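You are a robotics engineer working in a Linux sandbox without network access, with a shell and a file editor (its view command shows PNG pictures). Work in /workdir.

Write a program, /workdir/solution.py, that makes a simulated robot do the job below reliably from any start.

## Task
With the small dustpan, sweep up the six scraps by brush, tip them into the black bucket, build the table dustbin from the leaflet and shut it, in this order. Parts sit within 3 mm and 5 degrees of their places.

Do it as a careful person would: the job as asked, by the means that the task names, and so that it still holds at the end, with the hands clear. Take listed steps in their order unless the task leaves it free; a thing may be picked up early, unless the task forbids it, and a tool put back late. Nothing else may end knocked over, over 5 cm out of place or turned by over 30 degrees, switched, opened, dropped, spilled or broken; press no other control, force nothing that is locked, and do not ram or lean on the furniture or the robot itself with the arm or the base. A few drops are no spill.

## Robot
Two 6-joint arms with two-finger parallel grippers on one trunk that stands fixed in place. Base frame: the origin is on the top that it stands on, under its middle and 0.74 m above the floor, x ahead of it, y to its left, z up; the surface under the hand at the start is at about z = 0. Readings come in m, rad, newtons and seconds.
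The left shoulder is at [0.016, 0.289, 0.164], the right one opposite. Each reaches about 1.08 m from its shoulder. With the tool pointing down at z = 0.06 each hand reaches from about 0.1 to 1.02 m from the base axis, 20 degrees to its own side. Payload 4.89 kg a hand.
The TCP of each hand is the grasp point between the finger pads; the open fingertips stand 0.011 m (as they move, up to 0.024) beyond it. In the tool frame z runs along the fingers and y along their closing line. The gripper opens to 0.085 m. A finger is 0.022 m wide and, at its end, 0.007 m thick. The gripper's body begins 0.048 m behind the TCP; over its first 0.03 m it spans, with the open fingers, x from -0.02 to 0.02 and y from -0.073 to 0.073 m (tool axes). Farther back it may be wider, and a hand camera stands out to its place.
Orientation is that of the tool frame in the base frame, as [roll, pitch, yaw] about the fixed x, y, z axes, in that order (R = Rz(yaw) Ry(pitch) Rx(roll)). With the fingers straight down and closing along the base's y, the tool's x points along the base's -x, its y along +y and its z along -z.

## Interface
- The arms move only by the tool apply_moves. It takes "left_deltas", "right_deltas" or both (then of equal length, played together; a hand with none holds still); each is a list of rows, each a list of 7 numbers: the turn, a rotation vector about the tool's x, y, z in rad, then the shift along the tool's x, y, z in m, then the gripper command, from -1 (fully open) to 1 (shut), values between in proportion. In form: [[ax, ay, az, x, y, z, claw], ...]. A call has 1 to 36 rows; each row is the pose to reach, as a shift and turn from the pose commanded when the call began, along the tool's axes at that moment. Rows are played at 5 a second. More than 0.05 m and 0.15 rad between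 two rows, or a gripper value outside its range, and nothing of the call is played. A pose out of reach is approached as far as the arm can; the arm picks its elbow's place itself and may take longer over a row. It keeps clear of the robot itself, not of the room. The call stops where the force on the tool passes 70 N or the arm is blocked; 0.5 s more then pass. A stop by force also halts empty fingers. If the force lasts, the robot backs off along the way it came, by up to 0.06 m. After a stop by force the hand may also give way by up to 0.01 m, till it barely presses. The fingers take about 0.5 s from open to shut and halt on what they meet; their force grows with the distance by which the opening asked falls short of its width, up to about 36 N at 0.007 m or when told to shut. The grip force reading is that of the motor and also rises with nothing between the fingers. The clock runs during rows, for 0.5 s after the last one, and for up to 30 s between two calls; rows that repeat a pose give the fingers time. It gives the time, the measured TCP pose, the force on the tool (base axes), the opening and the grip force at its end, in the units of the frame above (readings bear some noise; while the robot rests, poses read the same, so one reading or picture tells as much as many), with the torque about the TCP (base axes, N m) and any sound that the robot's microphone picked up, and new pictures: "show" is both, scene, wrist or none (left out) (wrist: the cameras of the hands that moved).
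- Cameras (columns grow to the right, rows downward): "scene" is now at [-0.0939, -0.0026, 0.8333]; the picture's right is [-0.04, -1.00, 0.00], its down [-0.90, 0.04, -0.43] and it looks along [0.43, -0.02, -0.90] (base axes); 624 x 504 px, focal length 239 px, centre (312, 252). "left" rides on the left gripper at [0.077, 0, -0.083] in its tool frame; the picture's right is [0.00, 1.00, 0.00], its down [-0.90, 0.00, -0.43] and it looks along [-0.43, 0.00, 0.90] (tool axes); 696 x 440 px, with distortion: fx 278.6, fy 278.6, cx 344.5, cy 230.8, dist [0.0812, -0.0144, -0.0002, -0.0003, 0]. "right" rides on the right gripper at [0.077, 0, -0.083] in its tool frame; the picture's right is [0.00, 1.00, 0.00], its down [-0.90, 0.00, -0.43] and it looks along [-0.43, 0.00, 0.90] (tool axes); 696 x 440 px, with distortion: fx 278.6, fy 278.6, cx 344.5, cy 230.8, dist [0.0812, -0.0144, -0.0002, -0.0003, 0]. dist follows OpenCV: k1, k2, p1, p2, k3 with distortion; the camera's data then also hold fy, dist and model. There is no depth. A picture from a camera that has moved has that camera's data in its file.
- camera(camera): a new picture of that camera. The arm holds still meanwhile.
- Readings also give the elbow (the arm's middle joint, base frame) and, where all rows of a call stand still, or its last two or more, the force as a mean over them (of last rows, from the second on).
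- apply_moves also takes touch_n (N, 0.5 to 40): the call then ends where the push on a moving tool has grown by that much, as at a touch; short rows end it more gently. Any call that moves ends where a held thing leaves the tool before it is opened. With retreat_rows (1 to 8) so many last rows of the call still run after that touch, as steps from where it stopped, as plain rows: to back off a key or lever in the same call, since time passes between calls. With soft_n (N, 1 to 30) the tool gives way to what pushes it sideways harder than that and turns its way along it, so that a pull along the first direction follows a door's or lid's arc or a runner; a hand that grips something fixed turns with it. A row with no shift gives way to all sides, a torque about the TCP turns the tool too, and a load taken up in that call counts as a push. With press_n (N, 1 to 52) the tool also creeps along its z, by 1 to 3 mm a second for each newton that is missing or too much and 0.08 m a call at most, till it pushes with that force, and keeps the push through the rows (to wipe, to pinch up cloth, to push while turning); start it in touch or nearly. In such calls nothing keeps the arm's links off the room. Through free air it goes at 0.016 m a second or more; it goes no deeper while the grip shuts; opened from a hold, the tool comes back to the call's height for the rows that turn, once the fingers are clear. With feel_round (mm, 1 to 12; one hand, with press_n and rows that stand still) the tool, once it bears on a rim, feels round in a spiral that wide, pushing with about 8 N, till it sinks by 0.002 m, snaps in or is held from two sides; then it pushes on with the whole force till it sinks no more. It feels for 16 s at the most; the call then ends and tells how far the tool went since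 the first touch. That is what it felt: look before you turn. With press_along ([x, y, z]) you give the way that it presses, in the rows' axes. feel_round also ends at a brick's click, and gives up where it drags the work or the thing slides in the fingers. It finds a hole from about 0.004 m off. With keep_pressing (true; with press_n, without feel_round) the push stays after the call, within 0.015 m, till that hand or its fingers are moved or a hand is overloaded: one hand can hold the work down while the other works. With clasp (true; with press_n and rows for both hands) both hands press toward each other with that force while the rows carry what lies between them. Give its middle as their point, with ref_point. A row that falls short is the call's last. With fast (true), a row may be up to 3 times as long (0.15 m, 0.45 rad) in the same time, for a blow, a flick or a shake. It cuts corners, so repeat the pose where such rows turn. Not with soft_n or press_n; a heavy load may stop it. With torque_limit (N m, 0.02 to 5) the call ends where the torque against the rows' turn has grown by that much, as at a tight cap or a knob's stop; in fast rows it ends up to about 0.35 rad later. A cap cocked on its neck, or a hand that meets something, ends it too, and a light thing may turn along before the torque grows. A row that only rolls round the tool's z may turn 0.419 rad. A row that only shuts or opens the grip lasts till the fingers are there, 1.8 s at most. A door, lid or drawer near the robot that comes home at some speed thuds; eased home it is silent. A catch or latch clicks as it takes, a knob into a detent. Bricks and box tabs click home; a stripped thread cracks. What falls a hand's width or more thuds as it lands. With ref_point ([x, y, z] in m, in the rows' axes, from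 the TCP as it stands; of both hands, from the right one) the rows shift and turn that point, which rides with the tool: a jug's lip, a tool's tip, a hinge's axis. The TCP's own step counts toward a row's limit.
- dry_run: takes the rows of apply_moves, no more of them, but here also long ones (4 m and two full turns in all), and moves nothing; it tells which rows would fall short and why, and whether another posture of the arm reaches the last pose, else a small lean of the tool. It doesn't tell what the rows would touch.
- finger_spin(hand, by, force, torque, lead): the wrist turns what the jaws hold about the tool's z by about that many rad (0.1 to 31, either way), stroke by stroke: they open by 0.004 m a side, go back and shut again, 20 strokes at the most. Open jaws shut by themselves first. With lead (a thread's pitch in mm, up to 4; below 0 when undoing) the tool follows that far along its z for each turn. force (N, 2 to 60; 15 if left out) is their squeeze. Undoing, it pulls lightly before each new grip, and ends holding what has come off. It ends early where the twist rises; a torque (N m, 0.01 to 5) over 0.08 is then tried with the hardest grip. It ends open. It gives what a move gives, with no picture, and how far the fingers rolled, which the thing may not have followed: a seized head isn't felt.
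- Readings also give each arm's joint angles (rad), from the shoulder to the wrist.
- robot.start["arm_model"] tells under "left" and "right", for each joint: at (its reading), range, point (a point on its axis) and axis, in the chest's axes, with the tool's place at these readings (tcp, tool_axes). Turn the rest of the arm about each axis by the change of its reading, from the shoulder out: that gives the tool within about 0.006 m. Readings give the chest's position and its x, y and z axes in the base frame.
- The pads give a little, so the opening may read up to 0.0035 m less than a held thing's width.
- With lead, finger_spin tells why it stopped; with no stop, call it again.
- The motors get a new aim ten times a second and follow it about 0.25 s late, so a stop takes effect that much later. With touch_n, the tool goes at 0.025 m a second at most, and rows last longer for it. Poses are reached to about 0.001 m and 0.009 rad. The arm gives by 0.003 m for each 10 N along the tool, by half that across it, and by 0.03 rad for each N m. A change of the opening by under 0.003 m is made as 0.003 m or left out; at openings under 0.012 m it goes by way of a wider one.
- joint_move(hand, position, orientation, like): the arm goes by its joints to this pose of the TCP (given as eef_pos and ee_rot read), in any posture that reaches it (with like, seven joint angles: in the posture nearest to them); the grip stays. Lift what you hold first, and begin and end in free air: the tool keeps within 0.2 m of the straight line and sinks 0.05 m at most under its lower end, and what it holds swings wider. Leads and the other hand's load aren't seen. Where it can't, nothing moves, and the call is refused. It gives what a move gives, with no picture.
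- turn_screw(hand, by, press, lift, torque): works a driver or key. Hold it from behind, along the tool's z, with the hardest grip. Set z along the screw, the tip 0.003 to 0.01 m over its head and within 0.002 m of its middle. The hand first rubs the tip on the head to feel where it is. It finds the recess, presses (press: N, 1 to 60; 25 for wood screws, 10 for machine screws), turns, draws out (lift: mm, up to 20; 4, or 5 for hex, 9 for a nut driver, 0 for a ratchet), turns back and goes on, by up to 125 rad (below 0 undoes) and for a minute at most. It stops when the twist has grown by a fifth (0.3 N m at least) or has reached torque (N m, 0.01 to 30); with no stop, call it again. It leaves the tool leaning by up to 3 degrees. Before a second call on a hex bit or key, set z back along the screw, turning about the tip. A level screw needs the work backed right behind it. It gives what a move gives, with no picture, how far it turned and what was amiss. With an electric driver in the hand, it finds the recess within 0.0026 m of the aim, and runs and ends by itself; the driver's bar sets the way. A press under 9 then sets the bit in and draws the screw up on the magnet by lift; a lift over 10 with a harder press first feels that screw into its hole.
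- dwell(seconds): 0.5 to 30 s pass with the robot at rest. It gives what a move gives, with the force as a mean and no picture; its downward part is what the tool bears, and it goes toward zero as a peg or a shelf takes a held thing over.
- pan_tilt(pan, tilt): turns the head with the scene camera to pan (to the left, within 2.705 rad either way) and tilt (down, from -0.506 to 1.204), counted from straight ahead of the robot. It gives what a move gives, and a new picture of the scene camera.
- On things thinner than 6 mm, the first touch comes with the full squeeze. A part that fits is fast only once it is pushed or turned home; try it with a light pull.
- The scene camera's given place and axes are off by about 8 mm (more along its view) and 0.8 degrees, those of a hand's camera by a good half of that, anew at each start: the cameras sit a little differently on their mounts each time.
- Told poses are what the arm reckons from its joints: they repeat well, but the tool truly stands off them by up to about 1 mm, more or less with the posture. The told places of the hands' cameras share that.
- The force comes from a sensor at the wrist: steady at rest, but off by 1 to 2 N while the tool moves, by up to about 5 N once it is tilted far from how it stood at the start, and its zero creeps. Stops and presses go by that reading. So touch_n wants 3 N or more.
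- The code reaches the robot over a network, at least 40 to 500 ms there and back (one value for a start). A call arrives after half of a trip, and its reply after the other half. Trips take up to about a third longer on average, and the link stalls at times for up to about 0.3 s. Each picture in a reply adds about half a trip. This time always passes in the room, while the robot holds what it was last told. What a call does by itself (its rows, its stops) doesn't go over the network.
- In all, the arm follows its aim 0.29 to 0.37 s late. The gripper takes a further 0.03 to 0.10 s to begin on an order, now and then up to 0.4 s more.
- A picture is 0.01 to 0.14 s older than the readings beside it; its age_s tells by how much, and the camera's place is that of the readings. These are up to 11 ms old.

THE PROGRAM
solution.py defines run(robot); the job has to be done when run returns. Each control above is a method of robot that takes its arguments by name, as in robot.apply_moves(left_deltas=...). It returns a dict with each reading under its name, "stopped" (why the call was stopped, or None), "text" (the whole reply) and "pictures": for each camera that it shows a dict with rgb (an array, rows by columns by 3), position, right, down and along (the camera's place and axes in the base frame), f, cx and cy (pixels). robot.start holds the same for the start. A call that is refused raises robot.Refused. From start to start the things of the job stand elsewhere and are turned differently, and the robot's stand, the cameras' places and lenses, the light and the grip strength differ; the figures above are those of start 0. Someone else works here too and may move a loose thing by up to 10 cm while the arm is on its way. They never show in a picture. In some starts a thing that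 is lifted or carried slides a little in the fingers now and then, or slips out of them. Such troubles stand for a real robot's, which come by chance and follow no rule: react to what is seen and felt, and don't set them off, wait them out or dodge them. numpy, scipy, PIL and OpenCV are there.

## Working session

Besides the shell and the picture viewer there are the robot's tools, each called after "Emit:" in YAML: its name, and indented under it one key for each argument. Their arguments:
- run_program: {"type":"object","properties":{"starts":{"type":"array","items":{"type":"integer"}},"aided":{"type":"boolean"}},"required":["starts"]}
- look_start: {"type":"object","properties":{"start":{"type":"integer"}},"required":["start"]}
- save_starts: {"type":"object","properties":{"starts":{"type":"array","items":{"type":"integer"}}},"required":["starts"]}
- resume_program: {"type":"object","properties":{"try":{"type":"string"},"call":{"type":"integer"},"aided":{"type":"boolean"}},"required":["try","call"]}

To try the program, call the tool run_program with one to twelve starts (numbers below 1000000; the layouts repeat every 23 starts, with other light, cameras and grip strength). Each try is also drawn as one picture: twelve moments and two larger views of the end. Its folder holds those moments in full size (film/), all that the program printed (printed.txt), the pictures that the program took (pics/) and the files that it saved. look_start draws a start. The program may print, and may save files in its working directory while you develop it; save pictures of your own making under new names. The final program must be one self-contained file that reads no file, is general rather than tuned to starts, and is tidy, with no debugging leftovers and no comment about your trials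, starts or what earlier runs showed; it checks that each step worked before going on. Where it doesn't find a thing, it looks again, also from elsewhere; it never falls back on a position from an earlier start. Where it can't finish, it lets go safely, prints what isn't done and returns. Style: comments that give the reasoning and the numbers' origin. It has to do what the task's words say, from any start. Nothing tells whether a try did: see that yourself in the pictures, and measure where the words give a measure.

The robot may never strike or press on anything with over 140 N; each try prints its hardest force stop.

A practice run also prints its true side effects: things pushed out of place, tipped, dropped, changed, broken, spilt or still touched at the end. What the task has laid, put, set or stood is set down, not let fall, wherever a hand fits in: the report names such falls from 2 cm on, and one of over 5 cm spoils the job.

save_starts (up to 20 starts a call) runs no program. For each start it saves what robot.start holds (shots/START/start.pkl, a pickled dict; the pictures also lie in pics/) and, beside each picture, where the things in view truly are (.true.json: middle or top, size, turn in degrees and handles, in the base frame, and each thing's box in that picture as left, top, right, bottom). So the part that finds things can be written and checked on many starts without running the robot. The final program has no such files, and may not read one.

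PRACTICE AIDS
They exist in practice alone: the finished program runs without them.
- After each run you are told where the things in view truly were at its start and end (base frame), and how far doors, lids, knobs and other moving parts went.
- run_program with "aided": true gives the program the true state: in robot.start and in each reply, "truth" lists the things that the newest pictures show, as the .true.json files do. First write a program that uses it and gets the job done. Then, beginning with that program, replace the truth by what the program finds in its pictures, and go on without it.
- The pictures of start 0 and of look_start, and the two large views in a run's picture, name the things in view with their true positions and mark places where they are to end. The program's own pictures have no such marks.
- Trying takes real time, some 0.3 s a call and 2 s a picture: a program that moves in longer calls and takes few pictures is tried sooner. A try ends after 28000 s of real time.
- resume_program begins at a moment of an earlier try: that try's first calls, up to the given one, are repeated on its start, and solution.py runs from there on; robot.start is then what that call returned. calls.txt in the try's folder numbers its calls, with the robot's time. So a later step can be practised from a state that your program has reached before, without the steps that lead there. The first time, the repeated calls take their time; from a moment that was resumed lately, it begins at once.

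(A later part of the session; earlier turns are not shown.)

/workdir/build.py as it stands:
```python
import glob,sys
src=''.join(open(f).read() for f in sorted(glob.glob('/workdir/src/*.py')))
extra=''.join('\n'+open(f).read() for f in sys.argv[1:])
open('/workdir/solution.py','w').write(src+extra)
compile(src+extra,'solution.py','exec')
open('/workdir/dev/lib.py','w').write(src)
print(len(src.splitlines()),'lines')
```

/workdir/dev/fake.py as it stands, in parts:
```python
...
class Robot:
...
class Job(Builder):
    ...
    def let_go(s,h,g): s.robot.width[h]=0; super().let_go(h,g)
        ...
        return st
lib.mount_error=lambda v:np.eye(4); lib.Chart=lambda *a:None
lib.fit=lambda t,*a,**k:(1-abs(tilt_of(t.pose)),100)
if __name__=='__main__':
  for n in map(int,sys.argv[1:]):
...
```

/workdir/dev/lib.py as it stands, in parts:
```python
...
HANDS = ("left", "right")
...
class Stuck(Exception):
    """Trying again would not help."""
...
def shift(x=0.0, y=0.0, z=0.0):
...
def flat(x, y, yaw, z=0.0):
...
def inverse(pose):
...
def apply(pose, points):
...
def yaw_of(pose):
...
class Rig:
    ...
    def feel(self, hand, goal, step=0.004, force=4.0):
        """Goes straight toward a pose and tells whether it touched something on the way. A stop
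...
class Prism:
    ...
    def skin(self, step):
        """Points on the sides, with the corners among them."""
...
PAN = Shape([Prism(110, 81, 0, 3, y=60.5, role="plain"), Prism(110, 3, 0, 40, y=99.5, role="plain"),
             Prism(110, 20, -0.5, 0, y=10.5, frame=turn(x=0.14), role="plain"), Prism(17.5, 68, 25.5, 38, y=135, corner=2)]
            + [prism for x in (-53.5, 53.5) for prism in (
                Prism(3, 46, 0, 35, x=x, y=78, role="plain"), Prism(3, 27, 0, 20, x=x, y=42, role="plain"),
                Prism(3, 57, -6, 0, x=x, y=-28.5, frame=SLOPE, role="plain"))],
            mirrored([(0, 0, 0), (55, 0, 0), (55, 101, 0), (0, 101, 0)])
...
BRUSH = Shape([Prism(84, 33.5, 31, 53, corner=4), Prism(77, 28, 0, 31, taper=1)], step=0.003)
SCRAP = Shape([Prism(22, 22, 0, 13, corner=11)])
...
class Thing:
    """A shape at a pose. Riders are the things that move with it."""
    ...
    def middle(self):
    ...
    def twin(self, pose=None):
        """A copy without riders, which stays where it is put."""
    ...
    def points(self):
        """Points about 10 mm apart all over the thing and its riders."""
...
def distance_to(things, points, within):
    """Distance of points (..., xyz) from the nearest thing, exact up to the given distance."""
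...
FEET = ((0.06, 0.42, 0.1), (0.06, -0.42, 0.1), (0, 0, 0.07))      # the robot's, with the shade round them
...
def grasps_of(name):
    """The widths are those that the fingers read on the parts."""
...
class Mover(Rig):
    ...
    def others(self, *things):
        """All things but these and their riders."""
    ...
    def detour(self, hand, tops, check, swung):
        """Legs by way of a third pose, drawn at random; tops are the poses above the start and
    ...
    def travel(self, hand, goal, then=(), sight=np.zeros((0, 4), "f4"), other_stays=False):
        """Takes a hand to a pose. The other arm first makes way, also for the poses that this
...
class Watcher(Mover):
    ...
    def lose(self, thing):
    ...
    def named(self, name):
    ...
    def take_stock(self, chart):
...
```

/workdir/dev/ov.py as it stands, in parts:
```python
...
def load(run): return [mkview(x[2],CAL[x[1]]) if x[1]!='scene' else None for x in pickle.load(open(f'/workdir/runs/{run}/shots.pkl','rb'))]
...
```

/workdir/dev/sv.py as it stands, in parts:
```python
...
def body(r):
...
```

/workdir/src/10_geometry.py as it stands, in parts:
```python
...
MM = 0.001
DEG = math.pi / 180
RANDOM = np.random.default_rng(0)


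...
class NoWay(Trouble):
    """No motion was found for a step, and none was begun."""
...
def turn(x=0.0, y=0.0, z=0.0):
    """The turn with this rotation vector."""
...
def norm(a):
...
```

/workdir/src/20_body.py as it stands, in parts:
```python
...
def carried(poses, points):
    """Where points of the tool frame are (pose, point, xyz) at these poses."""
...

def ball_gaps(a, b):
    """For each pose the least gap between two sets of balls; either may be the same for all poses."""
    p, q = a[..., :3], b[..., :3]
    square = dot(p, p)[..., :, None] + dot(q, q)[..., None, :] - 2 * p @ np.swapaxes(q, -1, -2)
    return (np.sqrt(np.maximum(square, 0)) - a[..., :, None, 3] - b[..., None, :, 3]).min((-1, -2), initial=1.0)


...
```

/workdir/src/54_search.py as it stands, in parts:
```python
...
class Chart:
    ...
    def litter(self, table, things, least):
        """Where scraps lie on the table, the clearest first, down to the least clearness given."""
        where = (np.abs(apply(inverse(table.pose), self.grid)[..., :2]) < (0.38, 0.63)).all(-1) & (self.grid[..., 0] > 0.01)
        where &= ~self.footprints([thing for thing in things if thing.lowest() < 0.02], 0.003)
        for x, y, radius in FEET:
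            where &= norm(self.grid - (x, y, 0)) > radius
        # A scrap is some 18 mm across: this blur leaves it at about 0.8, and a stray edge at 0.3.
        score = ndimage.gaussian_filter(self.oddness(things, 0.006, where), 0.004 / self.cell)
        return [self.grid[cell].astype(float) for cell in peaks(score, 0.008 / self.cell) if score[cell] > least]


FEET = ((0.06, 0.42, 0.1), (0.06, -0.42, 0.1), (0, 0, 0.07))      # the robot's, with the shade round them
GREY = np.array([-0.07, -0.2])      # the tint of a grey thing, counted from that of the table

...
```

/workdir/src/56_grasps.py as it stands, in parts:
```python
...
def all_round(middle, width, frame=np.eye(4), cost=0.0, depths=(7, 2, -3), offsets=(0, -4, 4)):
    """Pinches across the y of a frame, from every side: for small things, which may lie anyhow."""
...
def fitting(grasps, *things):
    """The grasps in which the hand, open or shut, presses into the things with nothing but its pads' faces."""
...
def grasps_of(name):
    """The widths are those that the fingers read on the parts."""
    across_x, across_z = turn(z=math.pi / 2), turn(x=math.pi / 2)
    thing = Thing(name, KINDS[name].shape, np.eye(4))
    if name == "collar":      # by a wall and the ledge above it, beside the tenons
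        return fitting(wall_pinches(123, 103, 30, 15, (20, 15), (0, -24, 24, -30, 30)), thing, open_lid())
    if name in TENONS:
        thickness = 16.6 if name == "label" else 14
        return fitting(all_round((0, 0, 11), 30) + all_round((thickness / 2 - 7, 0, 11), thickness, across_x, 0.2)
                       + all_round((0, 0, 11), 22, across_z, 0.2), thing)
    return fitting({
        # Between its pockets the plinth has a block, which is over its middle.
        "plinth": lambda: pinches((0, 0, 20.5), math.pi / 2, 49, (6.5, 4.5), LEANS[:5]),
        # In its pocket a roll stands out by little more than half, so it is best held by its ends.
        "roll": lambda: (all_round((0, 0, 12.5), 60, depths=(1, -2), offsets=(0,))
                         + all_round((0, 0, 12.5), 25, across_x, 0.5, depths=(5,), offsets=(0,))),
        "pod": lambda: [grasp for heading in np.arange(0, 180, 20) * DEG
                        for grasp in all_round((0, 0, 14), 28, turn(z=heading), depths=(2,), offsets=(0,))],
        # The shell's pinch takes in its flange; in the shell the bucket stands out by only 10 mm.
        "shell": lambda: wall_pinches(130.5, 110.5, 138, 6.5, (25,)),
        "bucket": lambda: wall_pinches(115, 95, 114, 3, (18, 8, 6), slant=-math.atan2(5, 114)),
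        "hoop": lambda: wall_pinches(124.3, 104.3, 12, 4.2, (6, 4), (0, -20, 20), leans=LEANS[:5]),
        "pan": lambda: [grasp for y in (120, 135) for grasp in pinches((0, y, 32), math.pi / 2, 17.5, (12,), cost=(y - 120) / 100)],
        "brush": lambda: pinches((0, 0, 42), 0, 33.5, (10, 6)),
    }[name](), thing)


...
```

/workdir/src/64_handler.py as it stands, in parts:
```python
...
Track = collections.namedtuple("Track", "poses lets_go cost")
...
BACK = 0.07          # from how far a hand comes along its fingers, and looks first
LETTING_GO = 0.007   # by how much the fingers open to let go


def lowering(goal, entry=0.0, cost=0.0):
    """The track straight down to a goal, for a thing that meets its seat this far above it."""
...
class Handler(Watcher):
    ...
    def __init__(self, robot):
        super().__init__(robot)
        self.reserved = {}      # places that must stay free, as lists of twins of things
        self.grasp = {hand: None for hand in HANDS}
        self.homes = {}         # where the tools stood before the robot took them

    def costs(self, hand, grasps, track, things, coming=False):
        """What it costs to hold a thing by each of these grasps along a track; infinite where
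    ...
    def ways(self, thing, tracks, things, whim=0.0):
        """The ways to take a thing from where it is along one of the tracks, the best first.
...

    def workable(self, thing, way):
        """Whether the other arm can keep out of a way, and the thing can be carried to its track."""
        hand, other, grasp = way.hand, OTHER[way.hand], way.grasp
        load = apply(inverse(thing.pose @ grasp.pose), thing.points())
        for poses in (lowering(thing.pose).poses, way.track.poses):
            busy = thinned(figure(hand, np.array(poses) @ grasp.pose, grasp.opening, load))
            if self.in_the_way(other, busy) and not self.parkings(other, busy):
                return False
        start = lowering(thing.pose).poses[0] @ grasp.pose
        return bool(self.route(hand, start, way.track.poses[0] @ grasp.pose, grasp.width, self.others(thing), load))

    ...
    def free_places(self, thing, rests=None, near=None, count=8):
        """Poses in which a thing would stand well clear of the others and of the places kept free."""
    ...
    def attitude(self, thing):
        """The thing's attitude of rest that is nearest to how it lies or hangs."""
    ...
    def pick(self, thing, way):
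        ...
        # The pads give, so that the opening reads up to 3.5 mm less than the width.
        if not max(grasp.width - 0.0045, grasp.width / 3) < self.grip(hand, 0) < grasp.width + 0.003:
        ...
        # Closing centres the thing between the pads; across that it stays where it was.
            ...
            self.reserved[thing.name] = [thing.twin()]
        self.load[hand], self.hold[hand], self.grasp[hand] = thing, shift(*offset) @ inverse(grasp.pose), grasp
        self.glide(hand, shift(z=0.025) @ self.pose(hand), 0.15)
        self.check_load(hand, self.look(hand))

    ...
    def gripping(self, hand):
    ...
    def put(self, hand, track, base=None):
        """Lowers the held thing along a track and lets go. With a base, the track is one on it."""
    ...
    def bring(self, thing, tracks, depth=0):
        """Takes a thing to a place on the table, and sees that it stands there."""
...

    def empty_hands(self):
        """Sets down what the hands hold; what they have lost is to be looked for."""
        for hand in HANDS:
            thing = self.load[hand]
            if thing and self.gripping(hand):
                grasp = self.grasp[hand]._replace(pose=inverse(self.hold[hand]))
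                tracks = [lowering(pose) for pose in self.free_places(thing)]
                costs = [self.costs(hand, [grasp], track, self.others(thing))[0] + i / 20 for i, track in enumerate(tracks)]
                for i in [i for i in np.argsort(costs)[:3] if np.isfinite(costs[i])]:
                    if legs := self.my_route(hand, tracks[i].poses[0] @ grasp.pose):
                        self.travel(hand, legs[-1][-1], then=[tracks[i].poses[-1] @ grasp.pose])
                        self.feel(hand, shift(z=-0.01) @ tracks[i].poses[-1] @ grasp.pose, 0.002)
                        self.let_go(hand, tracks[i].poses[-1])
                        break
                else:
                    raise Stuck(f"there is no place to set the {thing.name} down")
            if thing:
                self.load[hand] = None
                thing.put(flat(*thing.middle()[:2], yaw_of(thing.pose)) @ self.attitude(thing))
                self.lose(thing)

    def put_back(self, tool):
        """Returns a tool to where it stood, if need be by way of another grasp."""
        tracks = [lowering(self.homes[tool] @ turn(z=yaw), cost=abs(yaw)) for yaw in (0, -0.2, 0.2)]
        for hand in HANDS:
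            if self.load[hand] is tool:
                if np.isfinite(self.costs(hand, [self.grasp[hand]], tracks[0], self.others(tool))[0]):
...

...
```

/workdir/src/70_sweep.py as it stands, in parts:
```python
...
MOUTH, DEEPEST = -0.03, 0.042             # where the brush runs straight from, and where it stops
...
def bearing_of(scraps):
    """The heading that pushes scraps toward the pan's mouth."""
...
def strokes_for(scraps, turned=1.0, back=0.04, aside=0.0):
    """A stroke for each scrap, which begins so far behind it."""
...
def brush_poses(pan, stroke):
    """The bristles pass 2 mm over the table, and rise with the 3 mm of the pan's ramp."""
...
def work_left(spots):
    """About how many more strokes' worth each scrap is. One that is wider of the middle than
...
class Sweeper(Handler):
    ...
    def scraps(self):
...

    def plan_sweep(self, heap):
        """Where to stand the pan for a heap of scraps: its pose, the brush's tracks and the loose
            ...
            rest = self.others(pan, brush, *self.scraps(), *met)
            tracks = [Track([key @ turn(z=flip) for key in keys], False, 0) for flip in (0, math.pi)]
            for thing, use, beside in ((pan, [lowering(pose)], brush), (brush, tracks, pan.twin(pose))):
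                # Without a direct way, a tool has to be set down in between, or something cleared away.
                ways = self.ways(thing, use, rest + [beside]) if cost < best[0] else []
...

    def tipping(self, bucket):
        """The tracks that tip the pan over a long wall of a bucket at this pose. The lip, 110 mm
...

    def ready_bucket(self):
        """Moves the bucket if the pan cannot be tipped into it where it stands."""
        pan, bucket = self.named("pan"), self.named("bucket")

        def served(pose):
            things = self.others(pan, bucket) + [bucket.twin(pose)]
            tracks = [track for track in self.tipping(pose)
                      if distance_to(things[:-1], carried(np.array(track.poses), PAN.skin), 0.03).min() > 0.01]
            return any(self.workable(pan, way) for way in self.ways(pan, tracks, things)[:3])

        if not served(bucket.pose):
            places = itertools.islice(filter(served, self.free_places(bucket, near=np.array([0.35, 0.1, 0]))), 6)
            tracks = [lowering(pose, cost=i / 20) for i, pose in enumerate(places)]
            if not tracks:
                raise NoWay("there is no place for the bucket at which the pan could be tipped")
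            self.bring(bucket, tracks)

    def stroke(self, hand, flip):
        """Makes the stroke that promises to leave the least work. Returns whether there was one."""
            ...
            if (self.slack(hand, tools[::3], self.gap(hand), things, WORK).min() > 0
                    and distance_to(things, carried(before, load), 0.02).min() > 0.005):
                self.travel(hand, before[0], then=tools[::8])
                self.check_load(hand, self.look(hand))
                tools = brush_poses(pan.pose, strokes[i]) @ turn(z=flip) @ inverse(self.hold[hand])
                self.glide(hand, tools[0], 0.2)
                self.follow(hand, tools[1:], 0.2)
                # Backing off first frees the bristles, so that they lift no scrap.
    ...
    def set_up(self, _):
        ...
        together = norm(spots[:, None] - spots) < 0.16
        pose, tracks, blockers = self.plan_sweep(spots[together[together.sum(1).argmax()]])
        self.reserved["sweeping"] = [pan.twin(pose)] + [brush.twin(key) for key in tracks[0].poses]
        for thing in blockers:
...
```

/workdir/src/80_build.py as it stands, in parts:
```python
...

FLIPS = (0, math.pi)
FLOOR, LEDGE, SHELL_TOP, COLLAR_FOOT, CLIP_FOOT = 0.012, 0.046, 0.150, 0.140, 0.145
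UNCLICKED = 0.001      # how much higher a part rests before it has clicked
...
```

View /workdir/pics/t.png

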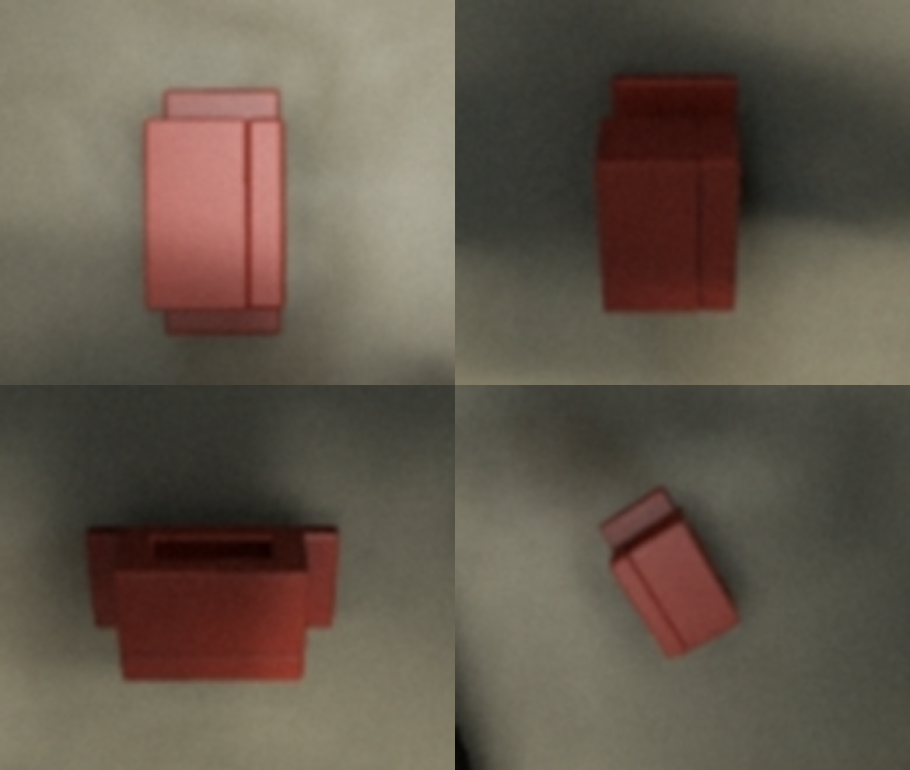

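```bash
cd /workdir; python3 - <<'EOF'
p='/workdir/src/56_grasps.py'; s=open(p).read()
s=s.replace("""        thickness = 16.6 if name == "label" else 14
        return fitting(all_round((0, 0, 11), 30) + all_round((thickness / 2 - 7, 0, 11), thickness, across_x, 0.2)
                       + all_round((0, 0, 11), 22, across_z, 0.2), thing)
""","""        # On the bin a finger has no room behind the label, whose plate is wider than its body.
        by_plate = all_round((7, 0, 12), 42, depths=(7, 3), offsets=(0,)) if name == "label" else []
        thickness = 16.6 if name == "label" else 14
        return fitting(by_plate + all_round((0, 0, 11), 30) + all_round((thickness / 2 - 7, 0, 11), thickness, across_x, 0.4)
                       + all_round((0, 0, 11), 22, across_z, 0.2), thing)
""")
open(p,'w').write(s)
p='/workdir/src/64_handler.py'; s=open(p).read()
old=s[s.index("    def empty_hands(self):"):s.index("    def put_back(self")]
new='''    def empty_hands(self):
        """Sets down what the hands hold; what they have lost is to be looked for."""
        for hand in HANDS:
            thing = self.load[hand]
            if thing and self.gripping(hand):
                self.set_down(hand)
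            if thing:
                self.load[hand] = None
                thing.put(flat(*thing.middle()[:2], yaw_of(thing.pose)) @ self.attitude(thing))
                self.lose(thing)

    def set_down(self, hand):
        """Lowers the held thing onto the table, if it can be where it was taken from."""
        thing, grasp = self.load[hand], self.grasp[hand]._replace(pose=inverse(self.hold[hand]))
        things, origin = self.others(thing), self.origin[hand]
        on_table = apply(origin, thing.shape.skin)[:, 2].min() < 0.003
        for pose in itertools.chain([origin] * int(on_table), self.free_places(thing, count=20)):
            track = lowering(pose)
            if np.isfinite(self.costs(hand, [grasp], track, things)[0]):
                with contextlib.suppress(NoWay):
                    self.travel(hand, track.poses[0] @ grasp.pose, then=[pose @ grasp.pose])
                    self.feel(hand, shift(z=-0.01) @ pose @ grasp.pose, 0.002)
                    return self.let_go(hand, pose)
        raise Stuck(f"there is no place to set the {thing.name} down")

'''
s=s.replace(old,new)
s=s.replace("""        self.grasp = {hand: None for hand in HANDS}
""","""        self.grasp = {hand: None for hand in HANDS}
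        self.origin = {hand: None for hand in HANDS}      # where a hand's load was taken from
""")
s=s.replace("""        self.load[hand], self.hold[hand], self.grasp[hand] = thing, shift(*offset) @ inverse(grasp.pose), grasp
""","""        self.load[hand], self.hold[hand] = thing, shift(*offset) @ inverse(grasp.pose)
        self.grasp[hand], self.origin[hand] = grasp, thing.pose.copy()
""")
open(p,'w').write(s)
EOF
python3 build.py dev/x_log.py; cd dev; cat > all.sh <<'EOF'
#!/bin/bash
export OMP_NUM_THREADS=1 OPENBLAS_NUM_THREADS=1; cd /workdir/dev; mkdir -p out
echo ${@:-$(seq 0 22)} | tr ' ' '\n' | xargs -P2 -I{} sh -c 'timeout 500 python3 fake.py {} > out/{}.txt 2>&1'
for n in ${@:-$(seq 0 22)}; do cat out/$n.txt; done | cut -c1-420
EOF
chmod +x all.sh; ./all.sh 0 1 2 3 4 5 6 7
```

```text
2314 lines
--- 0
Trouble: no hand can take the brush as it is needed.
Trouble: no hand can take the brush as it is needed.
Stopped: no hand can take the brush as it is needed. Not done: sweep the scraps into the bucket; lay the plinth; lay the rolls in; lay the pod in; click the shell on; hang the bucket in; lay the hoop on; click the collar on; click the hook on; click the comb on; click the label on; shut the lid; put the tools back.
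51s calls 150 rows 1326 pics 63 strokes 0 site 0.19 -0.02 5 pan:l0/0 bucket:l3/3 brush:r2/0 brush:l0/0 brush:l0/0 brush:l0/0 brush:l0/0 brush:l0/0 brush:l0/0 brush:l0/0 brush:l0/0 brush:l0/0
--- 1
Trouble: no hand can take the brush as it is needed.
Trouble: no hand can take the brush as it is needed.
Stopped: no hand can take the brush as it is needed. Not done: sweep the scraps into the bucket; lay the plinth; lay the rolls in; lay the pod in; click the shell on; hang the bucket in; lay the hoop on; click the collar on; click the hook on; click the comb on; click the label on; shut the lid; put the tools back.
47s calls 155 rows 1368 pics 63 strokes 0 site 0.31 0.03 101 pan:r15/15 bucket:r3/3 brush:r0/0 brush:r0/0 brush:l0/0 brush:l0/0 brush:l0/0 brush:l0/0 brush:l0/0 brush:l0/0 brush:l0/0 brush:l0/0
--- 2
Trouble: no hand can take the brush as it is needed.
Trouble: no hand can take the brush as it is needed.
Stopped: no hand can take the brush as it is needed. Not done: sweep the scraps into the bucket; lay the plinth; lay the rolls in; lay the pod in; click the shell on; hang the bucket in; lay the hoop on; click the collar on; click the hook on; click the comb on; click the label on; shut the lid; put the tools back.
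44s calls 171 rows 1377 pics 74 strokes 0 site 0.22 -0.00 55 roll:r0/0 label:r0/0 pan:l15/15 bucket:l15/15 brush:r0/0 brush:r0/0 brush:r0/0 brush:r0/0 brush:r0/0 brush:r0/0 brush:r0/0 brush:r0/0 brush:r0/0 brush:r0/0
--- 3
74s calls 405 rows 4395 pics 116 strokes 3 site 0.26 -0.04 -110 pan:r15/15 bucket:r3/3 brush:r14/15 pan:r45/27 plinth:r0/0 roll:l15/15 roll:l0/0 pod:r1/0 shell:l0/0 bucket:r3/3 hoop:l0/0 collar:l0/0 hook:l13/15 comb:r15/15 label:r0/0 label:l15/15 label:l45/45 label:l0/0
--- 4
Trouble: there is no place from which to sweep the scraps up.
Trouble: there is no place from which to sweep the scraps up.
Stopped: there is no place from which to sweep the scraps up. Not done: sweep the scraps into the bucket; lay the plinth; lay the rolls in; lay the pod in; click the shell on; hang the bucket in; lay the hoop on; click the collar on; click the hook on; click the comb on; click the label on; shut the lid; put the tools back.
1s calls 23 rows 329 pics 15 strokes 0 site 0.15 -0.18 64
--- 5
45s calls 399 rows 4214 pics 115 strokes 4 site 0.24 -0.04 -90 pan:r15/15 bucket:r15/15 brush:r0/0 pan:r30/42 plinth:l0/0 roll:r0/0 roll:r30/0 pod:r0/0 shell:l0/0 bucket:r3/3 hoop:l0/0 collar:l1/0 hook:l15/15 hook:l15/15 comb:l0/0 label:r60/30 label:l0/0
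--- 6
58s calls 400 rows 4414 pics 116 strokes 2 site 0.30 0.00 -90 plinth:r0/0 pan:r0/0 bucket:r15/15 brush:r1/0 pan:r0/72 plinth:r0/0 roll:l2/0 roll:l0/0 pod:r0/0 shell:l0/0 bucket:r3/3 hoop:l0/0 collar:l0/0 hook:r15/15 comb:r15/15 label:l0/0 label:l45/45 label:l0/0
--- 7
Trouble: there is no place for the bucket at which the pan could be tipped.
Trouble: there is no place for the bucket at which the pan could be tipped.
Stopped: there is no place for the bucket at which the pan could be tipped. Not done: sweep the scraps into the bucket; lay the plinth; lay the rolls in; lay the pod in; click the shell on; hang the bucket in; lay the hoop on; click the collar on; click the hook on; click the comb on; click the label on; shut the lid; put the tools back.
29s calls 76 rows 761 pics 31 strokes 0 site 0.56 -0.54 24 plinth:r0/0 roll:r15/15 pan:r15/15 pan:r0/0
```

```bash
cd /workdir/dev; cat > plot.py <<'EOF'
from lib import *
COL={'hook':(255,80,0),'comb':(0,140,255),'label':(0,0,255),'roll':(0,160,0),'pod':(0,200,220),'scrap':(200,0,200),'pan':(160,120,0),'brush':(40,90,160),'bucket':(0,0,0),'hoop':(0,120,0)}
def plot(things,title='',extra=(),k=300):
    im=np.full((int(0.95*k),int(1.5*k),3),255,'u1'); px=lambda p:np.rint(np.stack([(0.75-p[...,1])*k,(0.78-p[...,0])*k],-1)).astype('i4')
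    for t,c in [(t,COL.get(t.name,(110,110,110))) for t in things]+[(t,(200,200,255)) for t in extra]:
        if t.name=='table': cv2.polylines(im,[px(apply(t.pose,[(-.4,-.65,0),(.4,-.65,0),(.4,.65,0),(-.4,.65,0)]))],True,(180,180,180)); continue
        for f in t.shape.footprints: cv2.polylines(im,[cv2.convexHull(px(apply(t.pose,f)))],True,c,1,cv2.LINE_AA)
        if t.name in('plinth','shell'): cv2.putText(im,t.name[0].upper(),tuple(px(t.middle())+(-4,4)),0,0.4,c)
    for x,y,r in FEET: cv2.circle(im,tuple(px(np.array([x,y]))),int((r-0.025)*k),(0,0,0),2)
    cv2.putText(im,str(title),(5,20),0,0.6,(0,0,0),2); return im
def save(ims,cols=3):
    ims=list(ims); ims+=[255+0*ims[0]]*(-len(ims)%cols); cv2.imwrite('/workdir/pics/t.png',np.vstack([np.hstack(ims[i:i+cols]) for i in range(0,len(ims),cols)]))
if __name__=='__main__':
    from fake import *
    ims=[]
    for n in map(int,sys.argv[1:]):
        j=Job(Robot(n),n); j.take_stock(None); ims.append(plot(j.things+[Thing('scrap',SCRAP,shift(*p)) for p in j.true],n,k=260))
    save(ims,4)
EOF
python3 plot.py $(seq 0 22)
```

```text
(no output)
```

View /workdir/pics/t.png

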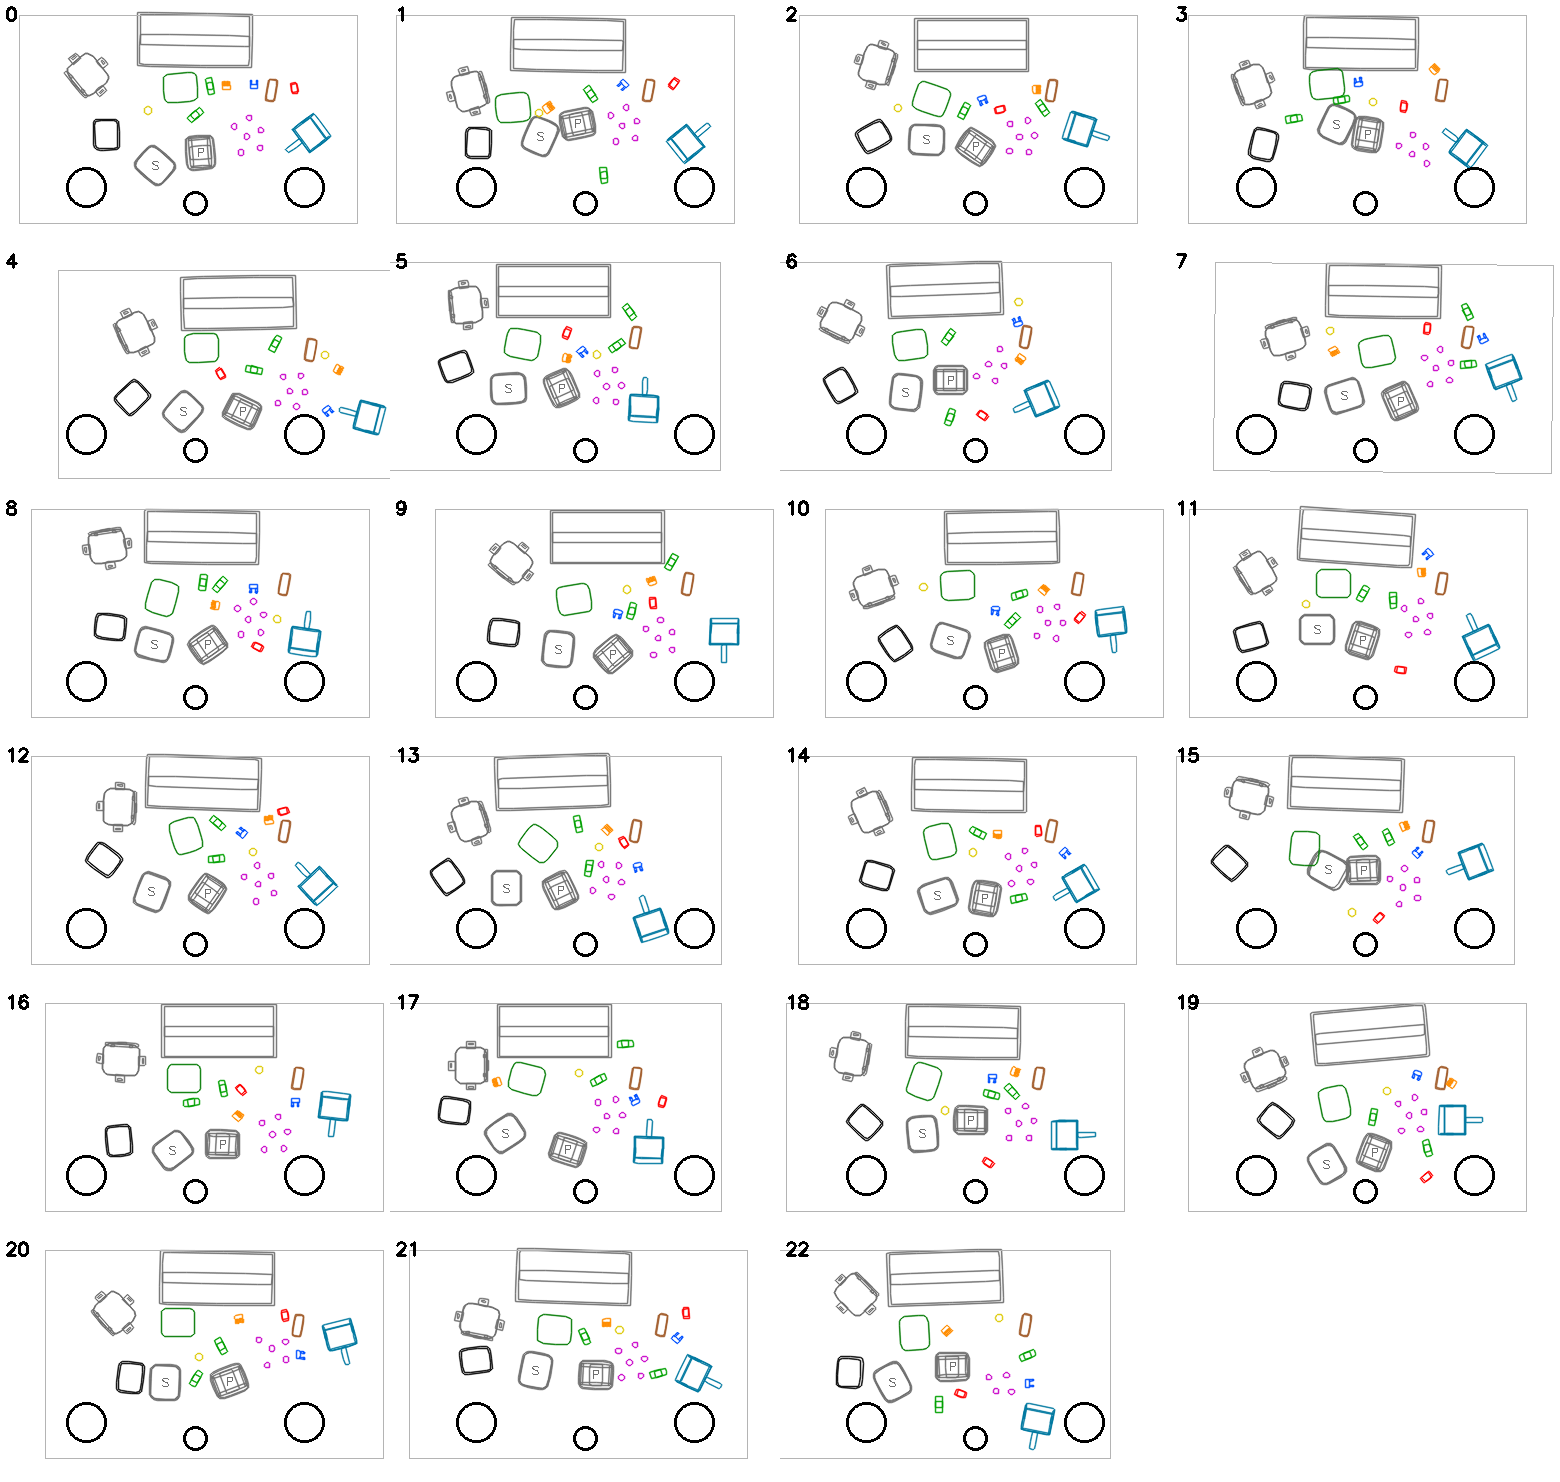

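```bash
cd /workdir; python3 - <<'EOF'
p='/workdir/src/70_sweep.py'; s=open(p).read()
old=s[s.index("    def plan_sweep(self, heap):"):s.index("    def tipping(self")]
new='''    def pan_places(self, heap):
        """Where the pan could stand for a heap of scraps: a cost, its pose, poses that the brush
        would pass through and the loose things that are in the way of either."""
        pan, brush = self.named("pan"), self.named("brush")
        things = self.others(pan, brush, *self.scraps())
        for heading, gap, aside in itertools.product(np.arange(0, 360, 15) * DEG, (0.035, 0.06), (0, -0.02, 0.02)):
            spots = apply(turn(z=-heading), heap)
            pose = turn(z=heading) @ shift((spots[:, 0].min() + spots[:, 0].max()) / 2 + aside, spots[:, 1].max() + gap)
            spots, under = apply(inverse(pose), heap)[:, :2], apply(pose, PAN.skin)
            on_table = (np.abs(apply(inverse(self.table.pose), under)[:, :2]) < (0.39, 0.64)).all()
            if not on_table or distance_to([brush] + self.scraps(), under, 0.02).min() < 0.008 or from_feet(under).min() < 0.015:
                continue
            # Beside the robot's feet a scrap has to be taken with the end of the brush.
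            keys = []
            for spot in spots:
                options = [brush_poses(pose, strokes_for(spot[None], aside=off)[0, :40:13]) for off in (0, -0.022, 0.022)]
                keys += [poses for poses in options if from_feet(carried(poses, BRUSH.skin[::3])).min() > 0.008][:1]
            if keys:
                cost = 0.5 * work_left(spots).sum() + np.abs(bearing_of(spots)).max() + 3 * (len(spots) - len(keys))
                keys = np.concatenate(keys + [brush_poses(pose, [(0, DEEPEST, 0)])])
                swept = np.concatenate([under, carried(keys, BRUSH.skin[::3]).reshape(-1, 3)])
                met = [thing for thing in things if distance_to([thing], swept, 0.02).min() < 0.008]
                if all(thing.loose for thing in met):
                    yield cost + sum(0.4 + 8 * thing.shape.radius for thing in met), pose, keys, met

    def plan_sweep(self, heap):
        """The best of the pan's places at which the hands can work: its pose, the brush's tracks
        and the things to be cleared away. None, if there is none."""
        pan, brush = self.named("pan"), self.named("brush")
        least, best = np.inf, None
        for cost, pose, keys, met in sorted(self.pan_places(heap), key=lambda place: place[0]):
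            rest = self.others(pan, brush, *self.scraps(), *met)
            tracks = [Track(np.array([shift(z=0.04) @ keys[0], *keys]) @ turn(z=flip), False, 0) for flip in FLIPS]
            for thing, use, beside in ((pan, [lowering(pose)], brush), (brush, tracks, pan.twin(pose))):
                cost += self.effort(thing, use, rest + [beside]) if cost < least else 0
            if cost < least:
                least, best = cost, (pose, tracks, met)
        return best

'''
s=s.replace(old,new)
old=s[s.index("    def ready_bucket(self):"):s.index("    def stroke(self")]
new='''    def ready_bucket(self):
        """Moves the bucket if the pan cannot be tipped into it where it stands."""
        pan, bucket = self.named("pan"), self.named("bucket")

        def effort(pose):
            things = self.others(pan, bucket)
            tracks = [track for track in self.tipping(pose)
                      if distance_to(things, carried(np.array(track.poses), PAN.skin), 0.03).min() > 0.01]
            return self.effort(pan, tracks, things + [bucket.twin(pose)]) if tracks else np.inf

        if effort(bucket.pose) > DETOUR + 2:
            places = sorted(((effort(pose), pose) for pose in self.free_places(bucket, near=np.array([0.35, 0.1, 0]), count=6)),
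                            key=lambda place: place[0])
            if np.isinf(places[0][0]):
                raise NoWay("there is no place for the bucket at which the pan could be tipped")
            self.bring(bucket, [lowering(pose, cost=cost) for cost, pose in places[:8] if np.isfinite(cost)])

'''
s=s.replace(old,new)
s=s.replace("False, 0) for flip in (0, math.pi)]\n\n    def ready_bucket","False, 0) for flip in FLIPS]\n\n    def ready_bucket")
s=s.replace("""        pose, tracks, blockers = self.plan_sweep(spots[together[together.sum(1).argmax()]])
""","""        plan = next(filter(None, map(self.plan_sweep, [spots[together[together.sum(1).argmax()]], *spots[:, None]])), None)
        if not plan:
            raise NoWay("there is no place from which to sweep the scraps up")
        pose, tracks, blockers = plan
""")
s=s.replace("""                self.travel(hand, before[0], then=tools[::8])
""","""                try:
                    self.travel(hand, before[0], then=tools[::8])
                except NoWay:
                    continue
""")
s=s.replace("""                    and distance_to(things, carried(before, load), 0.02).min() > 0.005):""","""                    and distance_to(things, carried(before, load), 0.02).min() > 0.005 and from_feet(carried(before, load)).min() > 0.005):""")
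open(p,'w').write(s)
p='/workdir/src/80_build.py'; s=open(p).read()
s=s.replace("FLIPS = (0, math.pi)\n",""); open(p,'w').write(s)
p='/workdir/src/10_geometry.py'; s=open(p).read()
s=s.replace("DEG = math.pi / 180\n","DEG = math.pi / 180\nFLIPS = (0, math.pi)\n"); open(p,'w').write(s)
p='/workdir/src/54_search.py'; s=open(p).read()
s=s.replace("""        for x, y, radius in FEET:
            where &= norm(self.grid - (x, y, 0)) > radius
""","""        where &= from_feet(self.grid) > 0.02      # the shade round them
""")
s=s.replace("""FEET = ((0.06, 0.42, 0.1), (0.06, -0.42, 0.1), (0, 0, 0.07))      # the robot's, with the shade round them
""","")
open(p,'w').write(s)
p='/workdir/src/20_body.py'; s=open(p).read()
s=s.replace("""def ball_gaps(a, b):""",'''def from_feet(points):
    """How far points lie, seen from above, from the feet of the arms and of the mast."""
    feet = ((0.06, 0.42, 0.076), (0.06, -0.42, 0.076), (0, 0, 0.052))
    return np.min([norm(points[..., :2] - (x, y)) - radius for x, y, radius in feet], 0)


def ball_gaps(a, b):''')
open(p,'w').write(s)
p='/workdir/src/64_handler.py'; s=open(p).read()
s=s.replace("""        for x, y, radius in FEET:
            room = np.minimum(room, norm(spots - (x, y, 0)) - 2 * radius)
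        room -= max(""","""        room = np.minimum(room, from_feet(spots) - 0.1)
        room -= max(""")
s=s.replace("""LETTING_GO = 0.007   # by how much the fingers open to let go
""","""LETTING_GO = 0.007   # by how much the fingers open to let go
DETOUR = 2.0         # the cost of setting a thing down on the way, to take it anew
""")
s=s.replace('''    def workable(self, thing, way):''','''    def effort(self, thing, tracks, things):
        """The cost of taking a thing along one of the tracks, if need be after a detour."""
        if ways := self.ways(thing, tracks, things):
            return ways[0].cost
        return 1 + DETOUR + min(self.costs(hand, grasps_of(thing.name), track, things).min() for hand in HANDS for track in tracks)

    def workable(self, thing, way):''')
open(p,'w').write(s)
p='/workdir/dev/fake.py'; s=open(p).read()
s=s.replace("lib.mount_error=lambda v","""import os
_steps=lib.steps_of
def steps_of(job):
    S=list(_steps(job).items()); part=os.environ.get('PART','')
    return dict(S[:2] if part=='s' else S[:1]+[('x',lambda:setattr(job,'things',job.others(*job.scraps())))]+S[2:] if part=='b' else S)
lib.steps_of=steps_of
_p=print
lib.print=lambda t:_p(t.split(' Not done')[0])
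lib.mount_error=lambda v""")
open(p,'w').write(s)
EOF
python3 build.py dev/x_log.py; cd dev; PART=s ./all.sh 0 1 2 3 4 5 6 7 8 9 10 11
```

```text
2335 lines
--- 0
31s calls 162 rows 2144 pics 53 strokes 3 site 0.19 -0.02 5 pan:l0/0 bucket:r3/3 brush:r15/15 pan:r30/42 pan:l0/0
--- 1
28s calls 157 rows 1918 pics 53 strokes 4 site 0.31 0.03 101 pan:r15/15 bucket:r3/3 brush:r0/0 pan:r45/27 pan:r15/15
--- 2
38s calls 182 rows 2251 pics 64 strokes 3 site 0.22 -0.00 55 roll:r0/0 label:r0/0 pan:l15/15 bucket:l15/15 brush:r15/15 pan:l0/72 pan:l15/15
--- 3
22s calls 138 rows 1823 pics 51 strokes 4 site 0.26 -0.01 171 pan:r15/15 bucket:r3/3 brush:r14/15 pan:r30/42
--- 4
Trouble: no hand can take the pan as it is needed.
Trouble: no hand can take the pan as it is needed.
Trouble: no hand can take the pan as it is needed.
Trouble: no hand can take the pan as it is needed.
Trouble: no hand can take the pan as it is needed.
Trouble: no hand can take the pan as it is needed.
Stopped: no hand can take the pan as it is needed.
16s calls 36 rows 443 pics 19 strokes 0 site 0.54 -0.54 64 plinth:r15/15
--- 5
21s calls 130 rows 1568 pics 51 strokes 5 site 0.24 0.09 24 pan:r15/15 bucket:r15/15 brush:r0/0 pan:r30/42
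--- 6
27s calls 134 rows 1751 pics 52 strokes 2 site 0.38 -0.36 90 plinth:r0/0 pan:r0/0 bucket:r15/15 brush:r1/0 pan:r0/72
--- 7
Trouble: no hand can take the pan as it is needed.
Trouble: no hand can take the pan as it is needed.
Stopped: no hand can take the pan as it is needed.
30s calls 218 rows 2084 pics 82 strokes 3 site 0.56 -0.54 24 plinth:r0/0 roll:r15/15 pan:r15/15 brush:r14/15 pan:l0/0 pan:l0/0 pan:l0/0 pan:l0/0 pan:l0/0 pan:l0/0 pan:l0/0 pan:l0/0 pan:l0/0 pan:l0/0
--- 8
Trouble: no hand can take the pan as it is needed.
Trouble: no hand can take the pan as it is needed.
Stopped: no hand can take the pan as it is needed.
30s calls 227 rows 2301 pics 88 strokes 3 site 0.20 -0.05 125 hook:r0/0 label:r15/15 pan:r15/15 brush:r15/15 pan:r15/15 pan:r0/0 pan:r0/0 pan:r0/0 pan:r0/0 pan:r0/0 pan:r0/0 pan:r0/0 pan:r0/0 pan:r0/0
--- 9
Trouble: no hand can take the pan as it is needed.
Trouble: no hand can take the pan as it is needed.
Stopped: no hand can take the pan as it is needed.
24s calls 198 rows 2032 pics 78 strokes 5 site 0.44 -0.56 130 plinth:r0/0 pan:r30/30 brush:l31/30 pan:l0/0 pan:l0/0 pan:l0/0 pan:l0/0 pan:l0/0 pan:l0/0 pan:l0/0 pan:l0/0 pan:l0/0 pan:l0/0
--- 10
Trouble: there is no way to take the pan as it is needed.
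Trouble: there is no way to take the pan as it is needed.
Trouble: there is no way to take the pan as it is needed.
Trouble: there is no way to take the pan as it is needed.
Trouble: there is no way to take the pan as it is needed.
Stopped: there is no way to take the pan as it is needed.
20s calls 114 rows 1312 pics 45 strokes 4 site 0.17 -0.10 17 comb:r0/0 label:r15/15 pan:r15/15 brush:r14/15
--- 11
25s calls 167 rows 2079 pics 55 strokes 4 site 0.22 0.01 162 roll:r0/0 pan:r15/15 bucket:r3/3 brush:r2/0 pan:r30/42
```

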